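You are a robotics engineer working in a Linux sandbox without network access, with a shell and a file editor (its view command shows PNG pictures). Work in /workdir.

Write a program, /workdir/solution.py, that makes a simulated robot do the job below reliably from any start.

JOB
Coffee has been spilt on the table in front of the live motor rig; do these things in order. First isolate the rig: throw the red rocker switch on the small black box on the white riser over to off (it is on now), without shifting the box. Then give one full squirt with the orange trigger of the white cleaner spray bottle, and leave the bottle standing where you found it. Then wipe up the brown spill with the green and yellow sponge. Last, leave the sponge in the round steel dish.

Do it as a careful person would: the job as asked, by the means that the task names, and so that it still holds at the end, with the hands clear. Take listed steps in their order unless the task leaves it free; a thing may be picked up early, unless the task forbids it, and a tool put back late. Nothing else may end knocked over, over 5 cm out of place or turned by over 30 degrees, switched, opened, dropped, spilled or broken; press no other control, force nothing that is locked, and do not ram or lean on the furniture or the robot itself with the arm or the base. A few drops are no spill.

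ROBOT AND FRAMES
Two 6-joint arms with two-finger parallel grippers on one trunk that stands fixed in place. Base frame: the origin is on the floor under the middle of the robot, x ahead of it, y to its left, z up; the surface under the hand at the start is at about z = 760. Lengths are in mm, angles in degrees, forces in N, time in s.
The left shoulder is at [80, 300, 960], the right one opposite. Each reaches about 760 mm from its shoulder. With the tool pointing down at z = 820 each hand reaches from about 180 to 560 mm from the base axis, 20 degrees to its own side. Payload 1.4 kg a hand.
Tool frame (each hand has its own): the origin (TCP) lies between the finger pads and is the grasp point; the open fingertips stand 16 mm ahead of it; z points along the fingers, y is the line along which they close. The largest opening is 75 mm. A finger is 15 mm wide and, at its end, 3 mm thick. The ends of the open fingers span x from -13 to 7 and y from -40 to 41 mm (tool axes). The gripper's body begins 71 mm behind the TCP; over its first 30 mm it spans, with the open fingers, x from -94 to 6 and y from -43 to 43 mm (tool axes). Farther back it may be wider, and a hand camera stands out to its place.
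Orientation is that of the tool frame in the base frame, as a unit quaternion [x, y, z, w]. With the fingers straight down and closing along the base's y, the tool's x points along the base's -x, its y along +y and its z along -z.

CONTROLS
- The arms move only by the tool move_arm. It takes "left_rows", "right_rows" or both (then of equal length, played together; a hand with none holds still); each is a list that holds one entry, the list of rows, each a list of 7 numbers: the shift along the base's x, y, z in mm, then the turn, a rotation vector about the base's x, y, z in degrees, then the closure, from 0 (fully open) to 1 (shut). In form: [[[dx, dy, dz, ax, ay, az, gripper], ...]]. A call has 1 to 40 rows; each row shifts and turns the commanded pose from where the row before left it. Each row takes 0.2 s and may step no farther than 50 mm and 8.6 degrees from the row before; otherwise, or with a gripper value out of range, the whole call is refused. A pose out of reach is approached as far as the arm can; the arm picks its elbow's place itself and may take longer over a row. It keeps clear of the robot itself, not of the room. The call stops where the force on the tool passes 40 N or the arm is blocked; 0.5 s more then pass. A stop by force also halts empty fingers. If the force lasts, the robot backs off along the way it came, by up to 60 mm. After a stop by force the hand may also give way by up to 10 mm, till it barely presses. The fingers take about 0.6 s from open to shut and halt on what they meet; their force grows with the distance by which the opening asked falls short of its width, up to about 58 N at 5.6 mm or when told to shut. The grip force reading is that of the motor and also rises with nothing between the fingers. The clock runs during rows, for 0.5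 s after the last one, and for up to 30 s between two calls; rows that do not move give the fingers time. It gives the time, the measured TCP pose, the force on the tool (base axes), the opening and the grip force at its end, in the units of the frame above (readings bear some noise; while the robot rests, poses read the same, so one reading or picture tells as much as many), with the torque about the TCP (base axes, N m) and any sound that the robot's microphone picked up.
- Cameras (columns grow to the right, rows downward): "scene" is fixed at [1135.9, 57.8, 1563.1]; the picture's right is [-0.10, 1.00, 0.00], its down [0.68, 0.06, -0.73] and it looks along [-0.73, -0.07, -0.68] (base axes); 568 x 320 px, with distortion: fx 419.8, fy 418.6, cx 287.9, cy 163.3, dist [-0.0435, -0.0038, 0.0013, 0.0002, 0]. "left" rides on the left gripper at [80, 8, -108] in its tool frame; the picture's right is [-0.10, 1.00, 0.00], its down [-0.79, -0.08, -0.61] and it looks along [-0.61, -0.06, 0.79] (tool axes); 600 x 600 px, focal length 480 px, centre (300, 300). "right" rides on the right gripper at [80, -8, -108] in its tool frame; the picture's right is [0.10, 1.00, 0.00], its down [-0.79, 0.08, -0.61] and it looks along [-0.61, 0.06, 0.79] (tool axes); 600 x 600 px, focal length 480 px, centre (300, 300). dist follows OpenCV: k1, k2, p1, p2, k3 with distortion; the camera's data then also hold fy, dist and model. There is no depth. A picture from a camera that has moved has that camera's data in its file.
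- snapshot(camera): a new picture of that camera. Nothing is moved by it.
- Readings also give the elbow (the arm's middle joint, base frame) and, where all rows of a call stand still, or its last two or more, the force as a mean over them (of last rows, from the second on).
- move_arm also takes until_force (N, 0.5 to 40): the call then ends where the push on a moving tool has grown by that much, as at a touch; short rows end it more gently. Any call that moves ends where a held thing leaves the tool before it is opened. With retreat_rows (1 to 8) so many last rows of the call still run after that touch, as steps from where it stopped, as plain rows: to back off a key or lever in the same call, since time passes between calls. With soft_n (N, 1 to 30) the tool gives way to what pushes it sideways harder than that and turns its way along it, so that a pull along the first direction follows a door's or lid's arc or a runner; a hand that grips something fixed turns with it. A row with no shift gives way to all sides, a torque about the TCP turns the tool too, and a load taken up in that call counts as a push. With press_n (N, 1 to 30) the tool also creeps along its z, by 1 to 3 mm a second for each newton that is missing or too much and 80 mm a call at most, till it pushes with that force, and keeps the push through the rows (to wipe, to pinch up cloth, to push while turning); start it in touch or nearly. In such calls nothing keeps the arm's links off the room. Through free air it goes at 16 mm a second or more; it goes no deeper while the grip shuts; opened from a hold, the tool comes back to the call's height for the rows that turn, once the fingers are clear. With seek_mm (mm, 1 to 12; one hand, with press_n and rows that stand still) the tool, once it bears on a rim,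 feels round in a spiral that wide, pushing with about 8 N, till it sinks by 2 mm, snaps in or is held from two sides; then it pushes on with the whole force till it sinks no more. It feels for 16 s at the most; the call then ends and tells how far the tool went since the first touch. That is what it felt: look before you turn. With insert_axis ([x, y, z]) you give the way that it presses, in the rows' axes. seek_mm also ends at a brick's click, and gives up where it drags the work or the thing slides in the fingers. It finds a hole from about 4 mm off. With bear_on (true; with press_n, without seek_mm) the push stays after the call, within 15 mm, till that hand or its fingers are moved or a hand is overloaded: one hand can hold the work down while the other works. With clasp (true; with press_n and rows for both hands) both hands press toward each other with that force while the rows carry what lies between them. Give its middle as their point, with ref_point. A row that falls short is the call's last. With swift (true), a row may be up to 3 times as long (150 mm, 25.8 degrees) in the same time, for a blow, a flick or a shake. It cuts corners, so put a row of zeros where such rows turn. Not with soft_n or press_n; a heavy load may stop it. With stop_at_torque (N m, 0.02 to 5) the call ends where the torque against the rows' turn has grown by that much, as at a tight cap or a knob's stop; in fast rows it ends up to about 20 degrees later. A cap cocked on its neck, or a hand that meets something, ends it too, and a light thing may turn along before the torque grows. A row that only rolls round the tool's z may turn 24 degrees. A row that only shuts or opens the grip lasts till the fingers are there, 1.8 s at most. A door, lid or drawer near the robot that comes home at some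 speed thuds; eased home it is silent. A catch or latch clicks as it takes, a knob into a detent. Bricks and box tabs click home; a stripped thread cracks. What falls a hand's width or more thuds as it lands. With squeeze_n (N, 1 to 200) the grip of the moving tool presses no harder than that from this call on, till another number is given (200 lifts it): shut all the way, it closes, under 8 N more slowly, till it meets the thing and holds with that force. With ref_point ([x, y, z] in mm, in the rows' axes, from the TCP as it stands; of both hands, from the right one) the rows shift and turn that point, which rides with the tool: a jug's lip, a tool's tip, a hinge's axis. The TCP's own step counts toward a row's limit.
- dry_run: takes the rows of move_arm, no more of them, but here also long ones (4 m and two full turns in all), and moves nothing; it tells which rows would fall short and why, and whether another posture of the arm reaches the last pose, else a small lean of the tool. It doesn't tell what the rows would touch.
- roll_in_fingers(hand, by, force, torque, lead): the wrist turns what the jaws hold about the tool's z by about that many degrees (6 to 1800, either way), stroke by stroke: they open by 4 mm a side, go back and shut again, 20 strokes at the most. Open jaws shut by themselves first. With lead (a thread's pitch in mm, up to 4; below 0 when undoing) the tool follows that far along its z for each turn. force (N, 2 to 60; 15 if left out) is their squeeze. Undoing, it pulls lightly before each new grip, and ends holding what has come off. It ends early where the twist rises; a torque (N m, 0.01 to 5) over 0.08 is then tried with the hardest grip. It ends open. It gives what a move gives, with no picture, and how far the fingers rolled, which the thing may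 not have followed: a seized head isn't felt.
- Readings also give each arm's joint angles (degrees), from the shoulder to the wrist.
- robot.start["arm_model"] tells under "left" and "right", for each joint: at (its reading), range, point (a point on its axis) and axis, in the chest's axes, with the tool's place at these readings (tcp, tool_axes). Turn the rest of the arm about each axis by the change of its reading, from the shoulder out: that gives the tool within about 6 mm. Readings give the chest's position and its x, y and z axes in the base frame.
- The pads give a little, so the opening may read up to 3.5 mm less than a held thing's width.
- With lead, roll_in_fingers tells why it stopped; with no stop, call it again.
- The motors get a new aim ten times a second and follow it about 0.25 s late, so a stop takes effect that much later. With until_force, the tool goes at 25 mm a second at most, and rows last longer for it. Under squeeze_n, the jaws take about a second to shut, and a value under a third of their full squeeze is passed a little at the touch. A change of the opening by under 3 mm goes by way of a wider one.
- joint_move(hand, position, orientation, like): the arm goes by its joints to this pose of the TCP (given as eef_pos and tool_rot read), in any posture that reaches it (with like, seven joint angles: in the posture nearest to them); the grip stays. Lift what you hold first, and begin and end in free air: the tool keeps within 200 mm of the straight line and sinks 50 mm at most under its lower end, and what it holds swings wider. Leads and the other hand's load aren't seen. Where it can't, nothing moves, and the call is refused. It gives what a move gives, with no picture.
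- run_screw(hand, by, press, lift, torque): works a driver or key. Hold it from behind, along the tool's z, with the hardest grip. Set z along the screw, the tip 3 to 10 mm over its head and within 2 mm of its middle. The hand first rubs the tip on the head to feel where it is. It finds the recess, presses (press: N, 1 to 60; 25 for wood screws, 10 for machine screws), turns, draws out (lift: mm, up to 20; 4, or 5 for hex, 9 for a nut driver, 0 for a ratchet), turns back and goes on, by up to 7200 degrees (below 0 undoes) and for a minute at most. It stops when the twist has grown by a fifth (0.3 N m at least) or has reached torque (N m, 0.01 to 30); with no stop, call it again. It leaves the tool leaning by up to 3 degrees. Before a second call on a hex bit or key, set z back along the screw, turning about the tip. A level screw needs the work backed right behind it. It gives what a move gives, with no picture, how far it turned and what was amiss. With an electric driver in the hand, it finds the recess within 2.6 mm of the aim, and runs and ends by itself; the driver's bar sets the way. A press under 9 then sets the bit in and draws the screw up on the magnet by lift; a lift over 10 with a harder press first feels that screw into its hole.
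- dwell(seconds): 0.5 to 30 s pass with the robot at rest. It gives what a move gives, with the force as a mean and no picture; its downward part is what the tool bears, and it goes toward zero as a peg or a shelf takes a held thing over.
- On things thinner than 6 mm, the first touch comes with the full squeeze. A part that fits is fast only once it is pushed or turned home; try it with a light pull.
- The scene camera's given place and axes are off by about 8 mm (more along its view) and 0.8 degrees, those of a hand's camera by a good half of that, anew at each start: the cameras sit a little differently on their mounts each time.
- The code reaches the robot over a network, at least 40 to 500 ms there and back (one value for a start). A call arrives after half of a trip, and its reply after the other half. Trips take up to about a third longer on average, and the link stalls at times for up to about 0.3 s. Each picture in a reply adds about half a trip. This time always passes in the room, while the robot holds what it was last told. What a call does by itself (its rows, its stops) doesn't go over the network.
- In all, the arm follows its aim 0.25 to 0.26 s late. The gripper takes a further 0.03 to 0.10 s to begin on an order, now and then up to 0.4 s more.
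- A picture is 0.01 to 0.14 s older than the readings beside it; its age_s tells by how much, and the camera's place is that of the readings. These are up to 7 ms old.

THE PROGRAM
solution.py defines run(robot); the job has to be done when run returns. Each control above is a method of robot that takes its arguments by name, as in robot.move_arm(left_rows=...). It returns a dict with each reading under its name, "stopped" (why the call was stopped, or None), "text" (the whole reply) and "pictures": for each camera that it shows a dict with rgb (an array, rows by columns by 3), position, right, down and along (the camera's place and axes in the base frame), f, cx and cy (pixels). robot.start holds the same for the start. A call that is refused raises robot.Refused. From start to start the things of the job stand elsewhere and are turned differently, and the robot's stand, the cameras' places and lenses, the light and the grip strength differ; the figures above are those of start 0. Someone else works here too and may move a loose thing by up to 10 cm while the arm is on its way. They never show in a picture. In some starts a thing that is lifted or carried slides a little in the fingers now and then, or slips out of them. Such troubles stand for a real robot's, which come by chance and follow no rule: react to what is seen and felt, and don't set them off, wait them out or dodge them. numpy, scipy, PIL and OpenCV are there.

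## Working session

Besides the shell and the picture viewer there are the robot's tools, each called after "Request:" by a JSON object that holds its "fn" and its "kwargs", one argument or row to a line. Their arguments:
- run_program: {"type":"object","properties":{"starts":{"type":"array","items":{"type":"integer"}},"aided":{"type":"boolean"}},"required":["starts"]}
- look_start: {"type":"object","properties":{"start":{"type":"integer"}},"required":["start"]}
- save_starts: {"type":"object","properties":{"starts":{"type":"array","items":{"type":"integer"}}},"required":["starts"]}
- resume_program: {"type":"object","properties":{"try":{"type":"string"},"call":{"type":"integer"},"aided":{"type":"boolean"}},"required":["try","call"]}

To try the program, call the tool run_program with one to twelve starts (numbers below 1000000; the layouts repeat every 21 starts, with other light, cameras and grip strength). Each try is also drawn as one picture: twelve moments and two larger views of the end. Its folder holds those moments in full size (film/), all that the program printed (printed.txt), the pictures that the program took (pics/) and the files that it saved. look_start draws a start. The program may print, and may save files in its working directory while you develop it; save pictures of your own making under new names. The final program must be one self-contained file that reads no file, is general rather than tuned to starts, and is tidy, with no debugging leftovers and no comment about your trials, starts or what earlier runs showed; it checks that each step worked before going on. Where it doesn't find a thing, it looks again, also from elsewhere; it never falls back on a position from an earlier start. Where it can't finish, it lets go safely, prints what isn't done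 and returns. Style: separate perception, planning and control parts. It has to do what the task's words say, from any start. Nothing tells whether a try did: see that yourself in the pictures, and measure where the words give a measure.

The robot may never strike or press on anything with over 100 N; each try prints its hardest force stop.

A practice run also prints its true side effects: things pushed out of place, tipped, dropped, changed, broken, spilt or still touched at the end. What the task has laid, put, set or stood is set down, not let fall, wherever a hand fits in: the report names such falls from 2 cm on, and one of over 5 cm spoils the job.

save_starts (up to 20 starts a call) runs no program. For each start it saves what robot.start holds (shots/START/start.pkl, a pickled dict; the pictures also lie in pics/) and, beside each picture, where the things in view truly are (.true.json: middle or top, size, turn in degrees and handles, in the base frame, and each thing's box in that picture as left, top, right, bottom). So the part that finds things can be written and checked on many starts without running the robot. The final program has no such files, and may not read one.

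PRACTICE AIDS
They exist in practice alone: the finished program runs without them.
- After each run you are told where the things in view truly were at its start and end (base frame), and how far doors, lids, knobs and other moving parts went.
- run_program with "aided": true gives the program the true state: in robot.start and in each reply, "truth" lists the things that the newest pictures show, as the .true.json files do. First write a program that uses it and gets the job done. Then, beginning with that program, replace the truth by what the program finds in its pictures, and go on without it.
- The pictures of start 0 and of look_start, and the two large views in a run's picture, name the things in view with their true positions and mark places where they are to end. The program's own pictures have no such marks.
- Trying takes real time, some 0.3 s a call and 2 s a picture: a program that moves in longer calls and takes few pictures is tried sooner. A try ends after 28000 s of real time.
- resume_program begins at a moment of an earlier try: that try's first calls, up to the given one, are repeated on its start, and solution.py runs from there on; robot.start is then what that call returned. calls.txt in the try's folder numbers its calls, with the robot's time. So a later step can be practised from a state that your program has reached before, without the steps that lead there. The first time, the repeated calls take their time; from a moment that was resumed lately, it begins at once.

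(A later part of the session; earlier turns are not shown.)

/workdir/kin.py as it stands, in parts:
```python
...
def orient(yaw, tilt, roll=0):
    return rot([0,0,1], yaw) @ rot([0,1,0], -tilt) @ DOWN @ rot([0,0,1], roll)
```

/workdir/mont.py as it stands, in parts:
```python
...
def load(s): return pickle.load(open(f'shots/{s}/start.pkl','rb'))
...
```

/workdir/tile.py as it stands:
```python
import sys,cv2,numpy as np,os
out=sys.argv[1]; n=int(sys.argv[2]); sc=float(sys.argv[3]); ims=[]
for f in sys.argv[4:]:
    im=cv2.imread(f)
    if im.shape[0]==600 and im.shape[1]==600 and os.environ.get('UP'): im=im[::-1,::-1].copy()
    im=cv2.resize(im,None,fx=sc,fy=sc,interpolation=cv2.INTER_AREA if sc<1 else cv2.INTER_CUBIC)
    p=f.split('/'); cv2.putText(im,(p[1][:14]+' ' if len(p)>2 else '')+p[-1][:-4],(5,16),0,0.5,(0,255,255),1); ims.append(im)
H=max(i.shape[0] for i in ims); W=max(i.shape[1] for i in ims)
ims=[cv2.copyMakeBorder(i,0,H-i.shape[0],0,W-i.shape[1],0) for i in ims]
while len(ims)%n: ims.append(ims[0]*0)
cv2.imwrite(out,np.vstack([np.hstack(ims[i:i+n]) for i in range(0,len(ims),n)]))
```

View /workdir/mine/t.png

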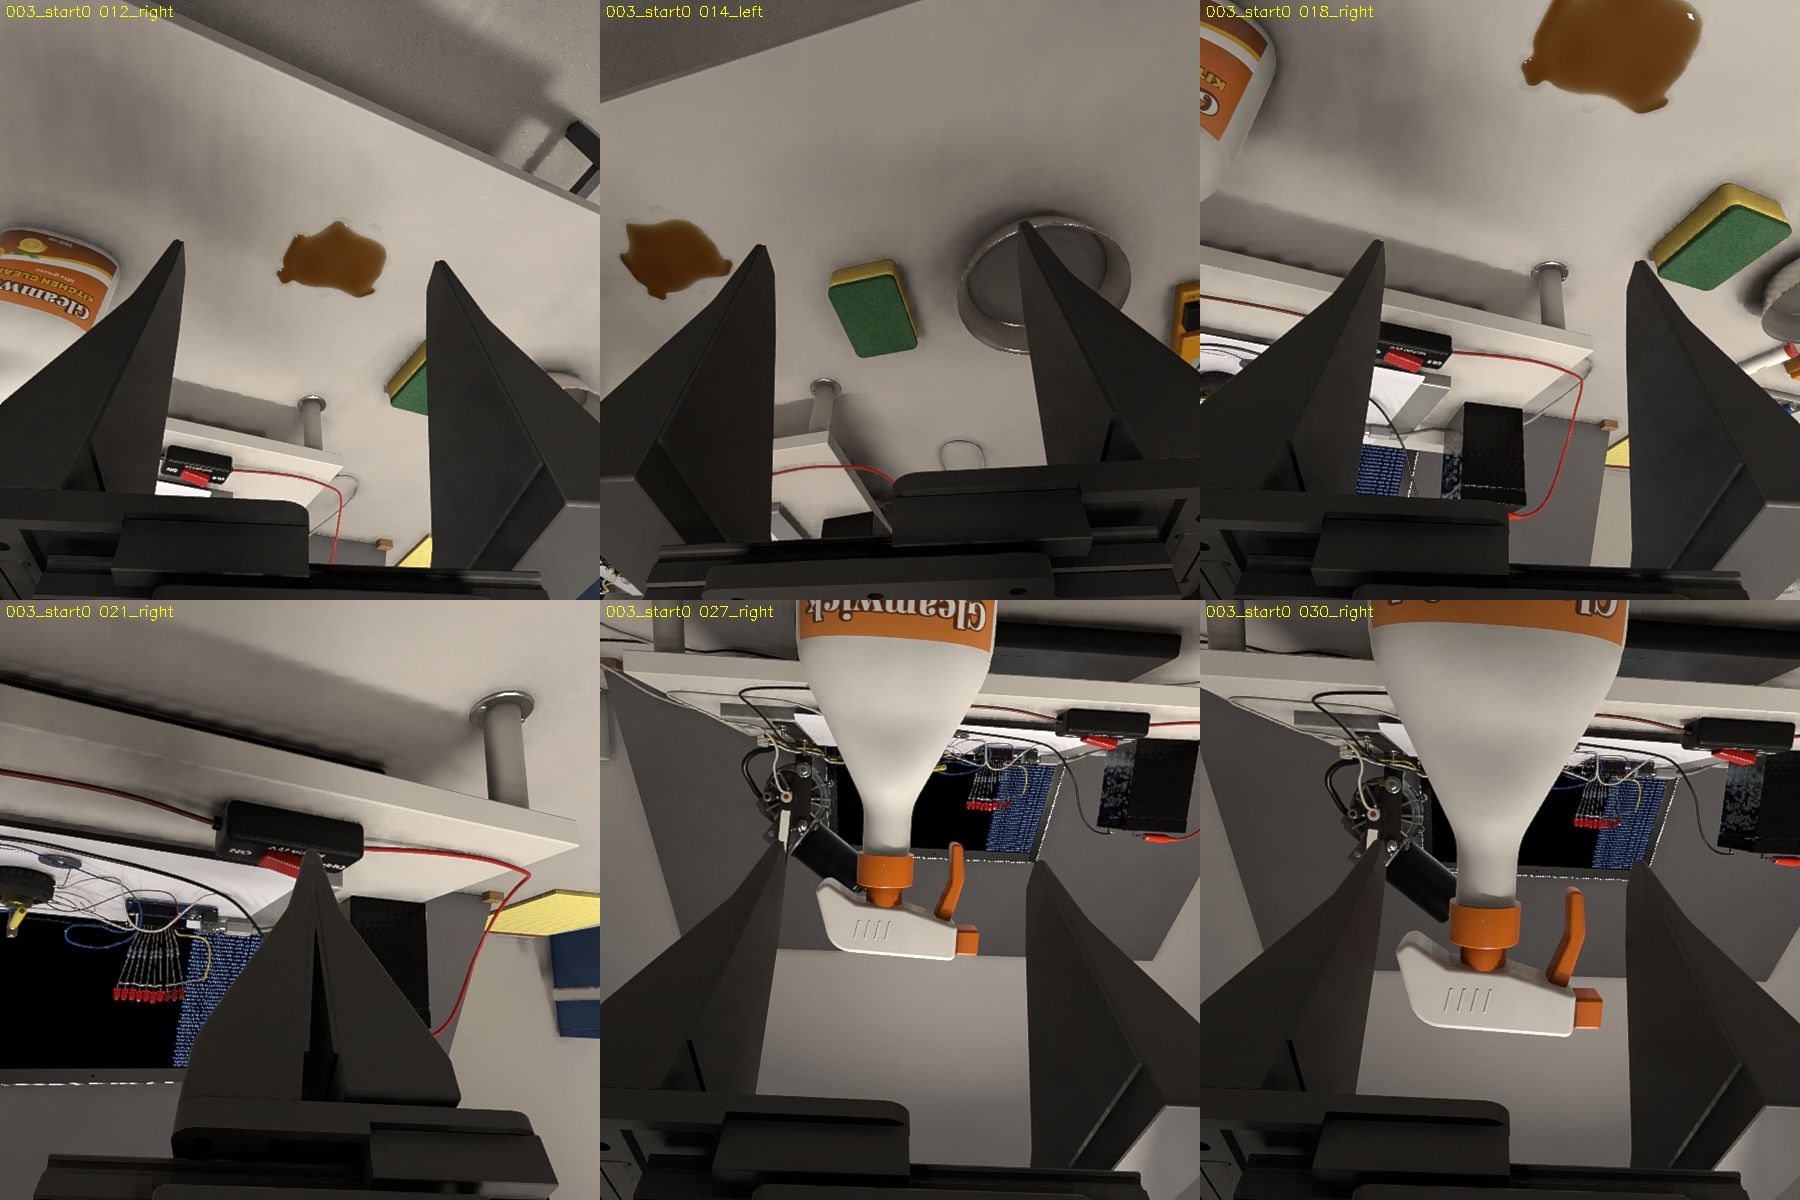

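```bash
cd /workdir; cat > vis.py <<'E'
import pickle,numpy as np,cv2,json
from kin import *
np.set_printoptions(precision=1,suppress=True,linewidth=200)
def camR(p): return np.array([p['right'],p['down'],p['along']],float)
def proj(p,X):
    v=(np.atleast_2d(np.array(X,float))-np.array(p['position']))@camR(p).T
    return np.c_[p['f']*v[:,0]/v[:,2]+p['cx'],p.get('fy',p['f'])*v[:,1]/v[:,2]+p['cy']]
E
python3 - <<'E'
from vis import *
s,l=pickle.load(open('/workdir/runs/003_start0/log.pkl','rb'))
ims=[]
for i,(tag,r) in enumerate(l):
    for c,p in r['pictures'].items():
        if c=='scene': continue
        im=p['rgb'][:,:,::-1].copy()
        for t in r['truth']:
            if t['name'] in('red motor switch','kitchen cleaner spray trigger','sponge','steel parts dish'):
                pts=[t['centre']]
                if t['name']=='sponge': pts=[[c_[0],c_[1],792] for c_ in t['corners']]
                if 'trigger' in t['name']: pts=[t['pivot'],t['handles'][0]]
                for u in proj(p,pts): cv2.circle(im,tuple(int(a) for a in u),3,(255,255,0),-1)
        ims.append(im)
cv2.imwrite('mine/t.png',np.vstack([np.hstack([ims[k] for k in (2,3,4)]),np.hstack([ims[k] for k in (6,7,8)])]))
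E
```

```text
(no output)
```

View /workdir/mine/t.png

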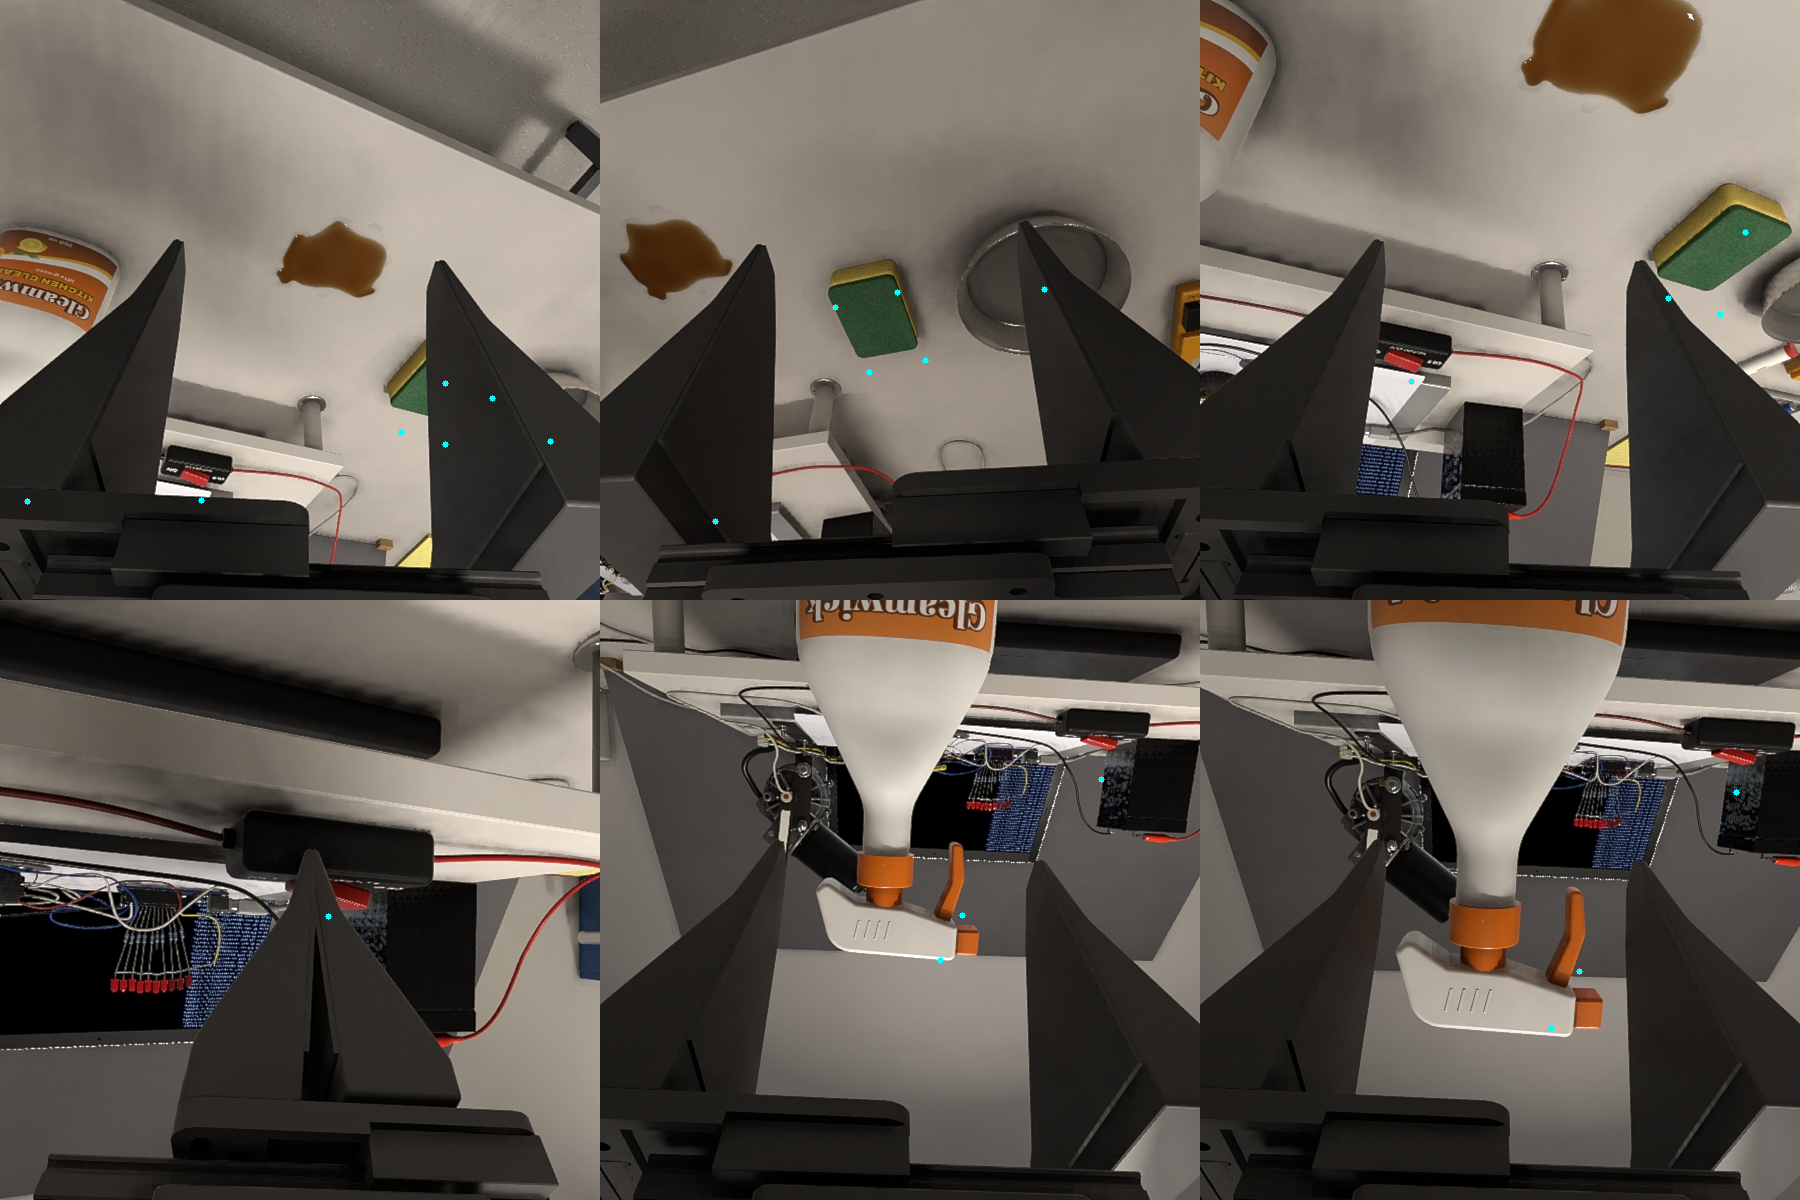

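```bash
cd /workdir; python3 - <<'E'
from vis import *
res={'left':[],'right':[]}
crops=[]
for s in range(40):
    d=pickle.load(open(f'shots/{s}/start.pkl','rb'))
    for h in ('left','right'):
        p=d['pictures'][h]
        R=Rot.from_quat(d[h+'_tool_rot']).as_matrix(); P=np.array(d[h+'_eef_pos'])
        m=R.T@(p['position']-P); ax=camR(p)@R
        g=p['rgb'].astype(float).max(2)
        tips=[]
        for x0,x1 in ((110,240),(370,500)):
            sub=g[190:330,x0:x1]
            th=0.45*np.median(g[100:200,x0:x1])
            n,lab,st,_=cv2.connectedComponentsWithStats((sub<th).astype(np.uint8))
            k=1+np.argmax(st[1:,4]); ys,xs=np.nonzero(lab==k)
            y=ys.min(); tips+= [x0+xs[ys<=y+2].mean(),190+y]
        res[h].append(tips)
        if s<6: print(s,h,m,np.round(ax.ravel()*100,1),p['f'],p['cx'],np.array(tips),d[h+'_finger_gap'], list(p.keys())[7:])
        if s<3:
            for k in (0,2):
                x,y=int(tips[k]),int(tips[k+1]); c=p['rgb'][y-15:y+60,x-37:x+38,::-1].astype(float)
                crops.append(cv2.resize((255*(c/255)**0.5).astype(np.uint8),None,fx=4,fy=4,interpolation=cv2.INTER_CUBIC))
for h in res:
    a=np.array(res[h]); print(h,np.median(a,0),a.std(0),a.min(0),a.max(0),np.hypot(a[:,2]-a[:,0],a[:,3]-a[:,1]).round(0))
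cv2.imwrite('mine/t.png',np.vstack([np.hstack(crops[i:i+4]) for i in (0,4)]))
E
```

```text
0 left [  79.3    8.  -107.9] [ -9.7  99.5   0.1 -78.8  -7.6 -61.1 -60.8  -6.   79.1] 480.2 300.0 [159.6 244.  424.4 221. ] 75.1 ['age_s', 'rgb']
0 right [  80.4   -7.2 -107.8] [  9.8  99.5   0.3 -78.8   7.9 -61.  -60.8   5.8  79.2] 480.2 300.0 [176.8 240.  440.2 261. ] 75.0 ['age_s', 'rgb']
1 left [  79.8    7.5 -107.7] [ -9.8  99.5  -0.1 -78.6  -7.8 -61.3 -61.   -5.9  79. ] 480.2 300.0 [175.8 260.  432.2 238. ] 75.1 ['age_s', 'rgb']
1 right [  78.5   -7.8 -107.7] [  9.9  99.5   0.  -78.7   7.9 -61.2 -60.9   6.1  79.1] 480.2 300.0 [155.4 243.  426.4 267. ] 75.2 ['age_s', 'rgb']
2 left [  79.5    7.3 -107.7] [ -9.5  99.6  -0.1 -78.7  -7.6 -61.2 -60.9  -5.7  79.1] 480.2 300.0 [178.  249.  454.2 223. ] 75.0 ['age_s', 'rgb']
2 right [  79.2   -7.  -107.8] [  9.7  99.5   0.  -78.7   7.7 -61.2 -60.9   6.   79.1] 480.2 300.0 [151.5 218.  427.4 242. ] 74.9 ['age_s', 'rgb']
3 left [  79.4    7.9 -107.9] [ -9.6  99.5   0.  -78.7  -7.6 -61.2 -60.9  -5.9  79.1] 480.2 300.0 [153.9 255.  428.4 233. ] 74.9 ['age_s', 'rgb']
3 right [  79.3   -6.4 -107.8] [  9.9  99.5  -0.  -78.8   7.8 -61.1 -60.8   6.1  79.2] 480.2 300.0 [153.1 238.  425.7 259. ] 75.1 ['age_s', 'rgb']
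4 left [  80.7    8.5 -107.3] [ -9.9  99.5   0.  -78.6  -7.8 -61.3 -61.   -6.1  79. ] 480.2 300.0 [185.2 235.  456.7 237. ] 75.0 ['age_s', 'rgb']
4 right [  80.4   -7.2 -107.8] [  9.8  99.5  -0.1 -78.6   7.7 -61.3 -61.    6.   79. ] 480.2 300.0 [163.6 234.  413.4 255. ] 75.1 ['age_s', 'rgb']
5 left [  80.2    7.8 -107.8] [ -9.9  99.5   0.  -78.7  -7.8 -61.2 -60.9  -6.1  79.1] 480.2 300.0 [185.6 271.  437.9 251. ] 75.1 ['age_s', 'rgb']
5 right [  80.2   -9.2 -107.6] [  9.9  99.5   0.  -78.8   7.8 -61.1 -60.8   6.   79.2] 480.2 300.0 [177.1 215.  438.1 239. ] 75.0 ['age_s', 'rgb']
left [168.7 260.  435.5 237. ] [15.8 19.6 13.1 12.6] [113.5 226.  412.  209. ] [185.6 323.  467.5 270. ] [266. 257. 277. 275. 272. 253. 275. 258. 268. 279. 258. 276. 270. 271. 310. 264. 329. 262. 297. 294. 256. 254. 255. 258. 270. 266. 262. 246. 245. 272. 258. 277. 262. 266. 258. 294. 264. 308. 299.
 258.]
right [165.8 232.5 428.9 253.5] [11.7 10.2 13.  14.4] [148.5 211.  409.9 196. ] [193.6 257.  476.5 272. ] [264. 272. 277. 273. 251. 262. 277. 254. 265. 257. 286. 255. 264. 249. 266. 245. 250. 264. 258. 281. 260. 268. 280. 257. 259. 279. 256. 287. 268. 252. 274. 317. 249. 258. 270. 264. 244. 263. 261.
 256.]
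```

View /workdir/mine/t.png

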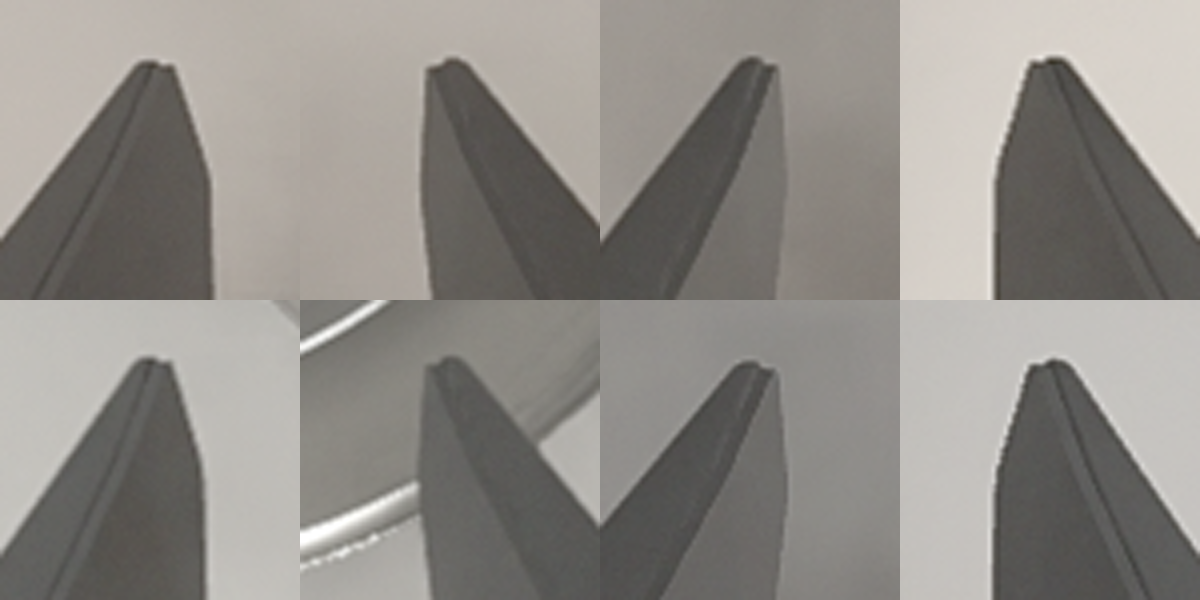

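```bash
cd /workdir; cat > xlib.py <<'E'
import pickle
np.set_printoptions(precision=1,suppress=True,linewidth=200)
class X:
    def __init__(s,robot):
        s.r=robot; s.last=dict(robot.start); s.log=[]; s.g={'left':0.,'right':0.}; s.T={}
        s.note(robot.start,'start')
    def pose(s,h):
        return np.array(s.last[h+'_eef_pos'],float),Rot.from_quat(s.last[h+'_tool_rot']).as_matrix()
    def note(s,rep,tag=''):
        s.last={**s.last,**rep}; s.log.append((tag,rep,{k:v for k,v in s.last.items() if k not in('pictures','truth','text','arm_model')}))
        for t in rep.get('truth',[]): s.T[t['name']]=t
    def show(s,h,tag,rep,c=None,Rc=None):
        p,R=s.pose(h)
        extra={k:v for k,v in rep.items() if not k.startswith(('left_','right_','chest','left joints','right joints')) and k not in('t','text','truth','pictures') and v is not None}
        print(tag,h[0],'t',s.last['t'],'p',p,*(('err',p-c,np.degrees(Rot.from_matrix(R@Rc.T).as_rotvec())) if c is not None else ()),'F',s.last[h+'_wrist_force'],'gap',s.last[h+'_finger_gap'],s.last[h+'_grip_force'],extra or '')
    def go(s,h,p=None,R=None,g=None,step=30,hold=0,tag='',**kw):
        c,Rc=s.pose(h)
        p=c if p is None else np.array(p,float); R=Rc if R is None else R
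        if g is not None: s.g[h]=g
        rv=np.degrees(Rot.from_matrix(R@Rc.T).as_rotvec())
        n=int(max(1,np.ceil(np.linalg.norm(p-c)/step),np.ceil(np.linalg.norm(rv)/7)))
        rows=[[*map(float,(p-c)/n),*map(float,rv/n),s.g[h]]]*n+[[0,0,0,0,0,0,s.g[h]]]*hold
        rep=s.r.move_arm(**{h+'_rows':[rows]},**kw); s.note(rep,tag); s.show(h,tag,rep,p,R); return rep
    def by(s,h,d,n=1,g=None,hold=0,tag='',**kw):
        if g is not None: s.g[h]=g
        rows=[[*map(float,np.array(d)/n),0,0,0,s.g[h]]]*n+[[0,0,0,0,0,0,s.g[h]]]*hold
        rep=s.r.move_arm(**{h+'_rows':[rows]},**kw); s.note(rep,tag); s.show(h,tag+str(d),rep); return rep
    def snap(s,c,tag=''):
        rep=s.r.snapshot(camera=c); s.note(rep,'snap '+tag); return rep
    def save(s):
        pickle.dump((s.r.start,s.log),open('log.pkl','wb'))
E
cat > x2.py <<'E'
def run(robot):
    x=X(robot)
    try: body(x)
    finally: x.save()
def body(x):
    sw=np.array(x.T['red motor switch']['centre']); b=np.array(x.T['kitchen cleaner spray']['centre'])
    x.go('left',[280,300,1000],tag='up')
    x.go('right',[260,x.pose('right')[0][1],1000],tag='up')
    x.go('right',[290,-150,1030],orient(10,20),tag='in'); x.snap('right')
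    x.go('right',[330,-150,1060],orient(10,45),tag='in'); x.snap('right')
    R=orient(15,45)
    tip=R@np.array([5,0,16.])
    x.go('right',sw+[-120,-20,100],R,g=1,tag='sw'); x.snap('right')
    x.go('right',sw+[-30,7,70]-tip,R,tag='sw'); x.snap('right')
    x.go('right',sw+[0,7,45]-tip,R,tag='sw'); x.snap('right')
    for d in ([0,2,0],[0,2,0],[0,2,0],[0,-2,0],[0,-2,0],[0,-2,0],[0,-2,0],[2,0,0],[2,0,0],[-2,0,0],[-2,0,0],[-2,0,0]): x.by('right',d)
    x.snap('right')
    for k in range(3): x.go('right',sw+[0,7,20]-tip,R,tag='sw')
    x.snap('right')
    for k in range(10):
        x.by('right',[0,0,-3]); 
        if k>=3:
            x.snap('right'); print('   now',x.T['red motor switch']['now'],x.T['black switch box']['centre'])
            if x.T['red motor switch']['now']<0: break
    x.by('right',[0,0,40],2); x.snap('right')
    x.go('right',[400,-150,1000],orient(10,55),g=0,tag='back')
    R=orient(0,60)
    tgt=b+[0,13,0]; tgt[2]=977
    x.go('right',tgt+[-150,0,0],R,tag='bottle'); x.snap('right')
    x.go('right',tgt+[-90,0,0],R,tag='bottle'); x.snap('right')
    for k in range(2): x.go('right',tgt+[-50,0,0],R,tag='bottle')
    x.snap('right')
E
cat kin.py xlib.py x2.py > solution.py
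```

```text
(no output)
```

Request:
{"fn": "run_program", "kwargs": {
  "starts": [1],
  "aided": true
}}

```text
start 1: the program ran to its end; ended at 47 s after 56 calls; force stops 0; side effects: sponge was laid on the spill, not wiped over it; picture: runs/004_start1/film.png
truly, at the start (base frame, mm): red motor switch middle [638.0, -60.0, 878.0], turned to 12.0 degrees (shut -12.0, open 12.0); kitchen cleaner spray trigger middle [500.0, -201.0, 985.0], turned to -0.0 degrees (shut 0.0, open 20.0); sponge middle [323.0, 134.0, 776.0]; steel parts dish middle [393.0, 315.0, 781.0], turned 179.0 degrees; kitchen cleaner spray middle [500.0, -237.0, 895.0], turned -90.0 degrees; orange cell tester middle [620.0, 500.0, 775.0], turned -90.0 degrees; marker pen middle [700.0, 410.0, 769.0], turned -10.0 degrees; red battery lead middle [693.0, 100.0, 880.0]; red supply lead middle [650.0, -200.0, 861.0]; black test lead middle [669.0, -293.0, 871.0]; white sensor cable middle [711.0, -347.0, 872.0]; black switch box middle [638.0, -60.0, 865.0], turned -90.0 degrees; black crocodile clip middle [717.0, -245.0, 886.0], turned -90.0 degrees; red crocodile clip middle [759.0, 72.0, 963.0], turned -85.0 degrees; yellow battery cell middle [790.0, 461.0, 771.0], turned 0.0 degrees; yellow pointer middle [737.0, -190.0, 901.0], turned to 97.0 degrees (shut 0.0, open 140.0)
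truly, at the end (base frame, mm): red motor switch middle [639.0, -60.0, 878.0], turned to 11.9 degrees (shut -12.0, open 12.0); kitchen cleaner spray trigger middle [500.0, -201.0, 985.0], turned to -0.0 degrees (shut 0.0, open 20.0); sponge middle [323.0, 134.0, 776.0]; steel parts dish middle [393.0, 315.0, 781.0], turned 179.0 degrees; kitchen cleaner spray middle [500.0, -237.0, 895.0], turned -90.0 degrees; red supply lead middle [650.0, -199.0, 861.0]; black test lead middle [669.0, -293.0, 871.0]; black switch box middle [639.0, -60.0, 865.0], turned -90.0 degrees; black crocodile clip middle [717.0, -245.0, 886.0], turned -90.0 degrees; yellow pointer middle [737.0, -190.0, 901.0], turned to 97.0 degrees (shut 0.0, open 140.0); black crocodile clip middle [746.0, -221.0, 893.0], turned -90.0 degrees; white sensor cable middle [711.0, -347.0, 872.0]; tyre dial middle [740.0, -187.0, 879.0], turned -90.0 degrees; loose-ended white wire middle [754.0, -124.0, 880.0]; black battery lead middle [751.0, -77.0, 895.0]; thin red wire middle [772.0, -129.0, 878.0]
truly, parts that move: red motor switch turns from -12 (shut) to 12 (open) degrees: 12 at the start, 2.9 to 12 on the way, 11.9 at the end; kitchen cleaner spray trigger turns from 0 (shut) to 20 (open) degrees: -0 at the start, -0 to -0 on the way, -0 at the end; yellow pointer turns from 0 (shut) to 140 (open) degrees: 97 at the start, 97 to 97 on the way, 97 at the end
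 935.4] F [7.8, 4.0, 2.7] gap 0.1 41.4 
[0, -2, 0] r t 18.4 p [632.2 -56.4 934.2] F [0.5, -0.1, 0.4] gap 0.1 41.2 
[0, -2, 0] r t 19.4 p [631.  -58.6 929.3] F [10.7, 5.2, 1.5] gap 0.1 40.7 
[2, 0, 0] r t 20.3 p [632.3 -58.5 932.9] F [-9.4, -3.4, -2.5] gap 0.1 40.9 
[2, 0, 0] r t 21.1 p [634.2 -58.8 935.5] F [-7.6, -3.0, -2.0] gap 0.1 41.6 
[-2, 0, 0] r t 22.0 p [633.2 -59.5 932.8] F [3.6, 2.8, 2.4] gap 0.1 41.4 
[-2, 0, 0] r t 22.9 p [630.2 -60.3 925.1] F [5.1, 2.0, 1.6] gap 0.1 40.8 
[-2, 0, 0] r t 23.8 p [628.7 -60.5 922.1] F [8.7, 3.7, 1.0] gap 0.1 40.8 
sw r t 24.9 p [630.8 -57.1 913.3] err [ 0.3 -2.1  0.5] [-0.1  0.2 -0.1] F [6.6, 3.1, 1.6] gap 0.1 41.2 
sw r t 25.8 p [630.8 -55.2 913.6] err [ 0.3 -0.2  0.8] [0.1 0.1 0.2] F [10.6, 4.3, 1.1] gap 0.1 41.1 
sw r t 26.7 p [630.2 -54.8 911.8] err [-0.3  0.2 -1. ] [0.1 0.1 0.1] F [7.9, 2.5, 0.7] gap 0.1 40.7 
[0, 0, -3] r t 27.8 p [630.  -54.8 908.5] F [7.0, 2.5, 0.4] gap 0.1 41.0 
[0, 0, -3] r t 28.7 p [630.5 -54.2 907.8] F [6.0, 2.2, 0.8] gap 0.1 40.5 
[0, 0, -3] r t 29.9 p [629.9 -54.  903.6] F [0.2, -0.1, -0.4] gap 0.1 41.8 
[0, 0, -3] r t 30.8 p [630.8 -53.5 904.1] F [5.1, 3.3, 1.3] gap 0.1 40.6 
   now 12.0 [638.0, -60.0, 865.0]
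[0, 0, -3] r t 31.9 p [629.8 -53.9 901.1] F [5.7, 1.7, 0.4] gap 0.1 41.0 
   now 12.0 [638.0, -60.0, 865.0]
[0, 0, -3] r t 33.1 p [631.1 -53.4 900.1] F [6.9, 2.4, 1.2] gap 0.1 41.7 
   now 11.7 [638.0, -60.0, 865.0]
[0, 0, -3] r t 34.2 p [632.  -53.8 898.9] F [5.4, 3.2, 4.4] gap 0.1 41.4 
   now 8.8 [639.0, -60.0, 865.0]
[0, 0, -3] r t 35.4 p [632.3 -52.8 899.1] F [5.5, 2.3, 1.8] gap 0.1 41.1 
   now 9.3 [639.0, -60.0, 865.0]
[0, 0, -3] r t 36.5 p [633.1 -52.4 898.4] F [4.8, 1.1, 2.1] gap 0.1 41.1 
   now 3.6 [639.0, -60.0, 865.0]
[0, 0, -3] r t 37.6 p [635.5 -50.6 898.4] F [10.2, 5.4, 2.6] gap 0.1 40.6 
   now 2.9 [639.0, -60.0, 865.0]
[0, 0, 40] r t 39.0 p [627.5 -54.8 914.9] F [-0.9, -1.1, -3.7] gap 0.1 41.6 {'heard': 'click'}
back r t 41.7 p [ 407.8 -148.  1016.6] err [ 7.8  2.  16.6] [ 0.8 -1.6  0.2] F [5.3, 1.8, 1.4] gap 75.2 0.0 
bottle r t 43.2 p [ 345.2 -221.8  977.7] err [-4.8  2.2  0.7] [-0.5  0.5  0.1] F [2.1, 2.8, 2.3] gap 75.2 0.0 
bottle r t 44.8 p [ 406.8 -227.4  973.6] err [-3.2 -3.4 -3.4] [ 0.3  0.4 -0.5] F [-3.6, -0.2, -2.0] gap 75.2 0.2 
bottle r t 46.1 p [ 449.8 -223.2  977. ] err [-0.2  0.8  0. ] [ 0.1 -0.  -0.4] F [-3.1, -0.4, -0.4] gap 75.2 0.0 
bottle r t 47.0 p [ 451.1 -223.   977.8] err [1.1 1.  0.8] [-0.  -0.3  0.3] F [1.1, 1.1, -1.0] gap 75.2 0.1
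```

```bash
cd /workdir; head -22 runs/004_start1/printed.txt; P=runs/004_start1/pics; ls $P/*.png | xargs -n1 basename | tr '\n' ' '; F=($(ls $P/*_right.png)); python3 tile.py mine/t.png 4 0.75 ${F[1]} ${F[2]} ${F[3]} ${F[4]} ${F[5]} ${F[7]} ${F[10]} ${F[14]} ${F[15]} ${F[16]} ${F[17]} ${F[18]}
```

```text
up l t 1.8 p [281.8 299.5 998.4] err [ 1.8 -0.5 -1.6] [-0.  -0.2  0. ] F [5.5, -0.4, 1.4] gap 75.1 0.0 
up r t 3.5 p [ 261.  -302.1  997. ] err [ 1.  0. -3.] [-0.   0.6 -0. ] F [-0.3, 0.2, -1.9] gap 75.2 0.0 
in r t 5.5 p [ 286.4 -152.8 1032.3] err [-3.6 -2.8  2.3] [0.1 0.1 0. ] F [-4.2, -2.5, -3.8] gap 75.2 0.1 
in r t 7.2 p [ 332.6 -147.3 1060.5] err [2.6 2.7 0.5] [ 0.2  0.2 -0.3] F [3.5, 1.3, 3.3] gap 75.2 0.2 
sw r t 9.8 p [513.3 -80.1 978.9] err [-4.7 -0.1  0.9] [-0.4 -0.6 -0. ] F [-4.6, -1.0, -0.4] gap 0.1 41.5 
sw r t 11.5 p [604.7 -51.1 969. ] err [4.2 3.9 6.2] [ 0.3 -0.8  0.4] F [6.1, 2.6, 2.3] gap 0.1 41.1 
sw r t 12.9 p [628.  -57.1 935.2] err [-2.5 -2.1 -2.6] [-0.2  0.4  0. ] F [-14.9, -6.7, -2.5] gap 0.1 41.1 
[0, 2, 0] r t 14.0 p [630.  -55.8 935. ] F [-9.0, -3.6, -2.2] gap 0.1 41.8 
[0, 2, 0] r t 14.9 p [631.2 -54.9 935. ] F [-7.8, -3.5, -2.3] gap 0.1 41.7 
[0, 2, 0] r t 15.8 p [631.7 -53.3 936.3] F [-7.8, -3.6, -2.4] gap 0.1 41.1 
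[0, -2, 0] r t 16.6 p [632.1 -54.3 936.3] F [-8.4, -3.3, -1.9] gap 0.1 41.0 
[0, -2, 0] r t 17.5 p [632.  -54.5 935.4] F [7.8, 4.0, 2.7] gap 0.1 41.4 
[0, -2, 0] r t 18.4 p [632.2 -56.4 934.2] F [0.5, -0.1, 0.4] gap 0.1 41.2 
[0, -2, 0] r t 19.4 p [631.  -58.6 929.3] F [10.7, 5.2, 1.5] gap 0.1 40.7 
[2, 0, 0] r t 20.3 p [632.3 -58.5 932.9] F [-9.4, -3.4, -2.5] gap 0.1 40.9 
[2, 0, 0] r t 21.1 p [634.2 -58.8 935.5] F [-7.6, -3.0, -2.0] gap 0.1 41.6 
[-2, 0, 0] r t 22.0 p [633.2 -59.5 932.8] F [3.6, 2.8, 2.4] gap 0.1 41.4 
[-2, 0, 0] r t 22.9 p [630.2 -60.3 925.1] F [5.1, 2.0, 1.6] gap 0.1 40.8 
[-2, 0, 0] r t 23.8 p [628.7 -60.5 922.1] F [8.7, 3.7, 1.0] gap 0.1 40.8 
sw r t 24.9 p [630.8 -57.1 913.3] err [ 0.3 -2.1  0.5] [-0.1  0.2 -0.1] F [6.6, 3.1, 1.6] gap 0.1 41.2 
sw r t 25.8 p [630.8 -55.2 913.6] err [ 0.3 -0.2  0.8] [0.1 0.1 0.2] F [10.6, 4.3, 1.1] gap 0.1 41.1 
sw r t 26.7 p [630.2 -54.8 911.8] err [-0.3  0.2 -1. ] [0.1 0.1 0.1] F [7.9, 2.5, 0.7] gap 0.1 40.7 
000_left.png 000_right.png 000_scene.png 005_right.png 007_right.png 009_right.png 012_right.png 014_right.png 029_right.png 033_right.png 039_right.png 041_right.png 044_right.png 046_right.png 048_right.png 050_right.png 052_right.png 055_right.png 058_right.png 061_right.png 064_right.png 
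```

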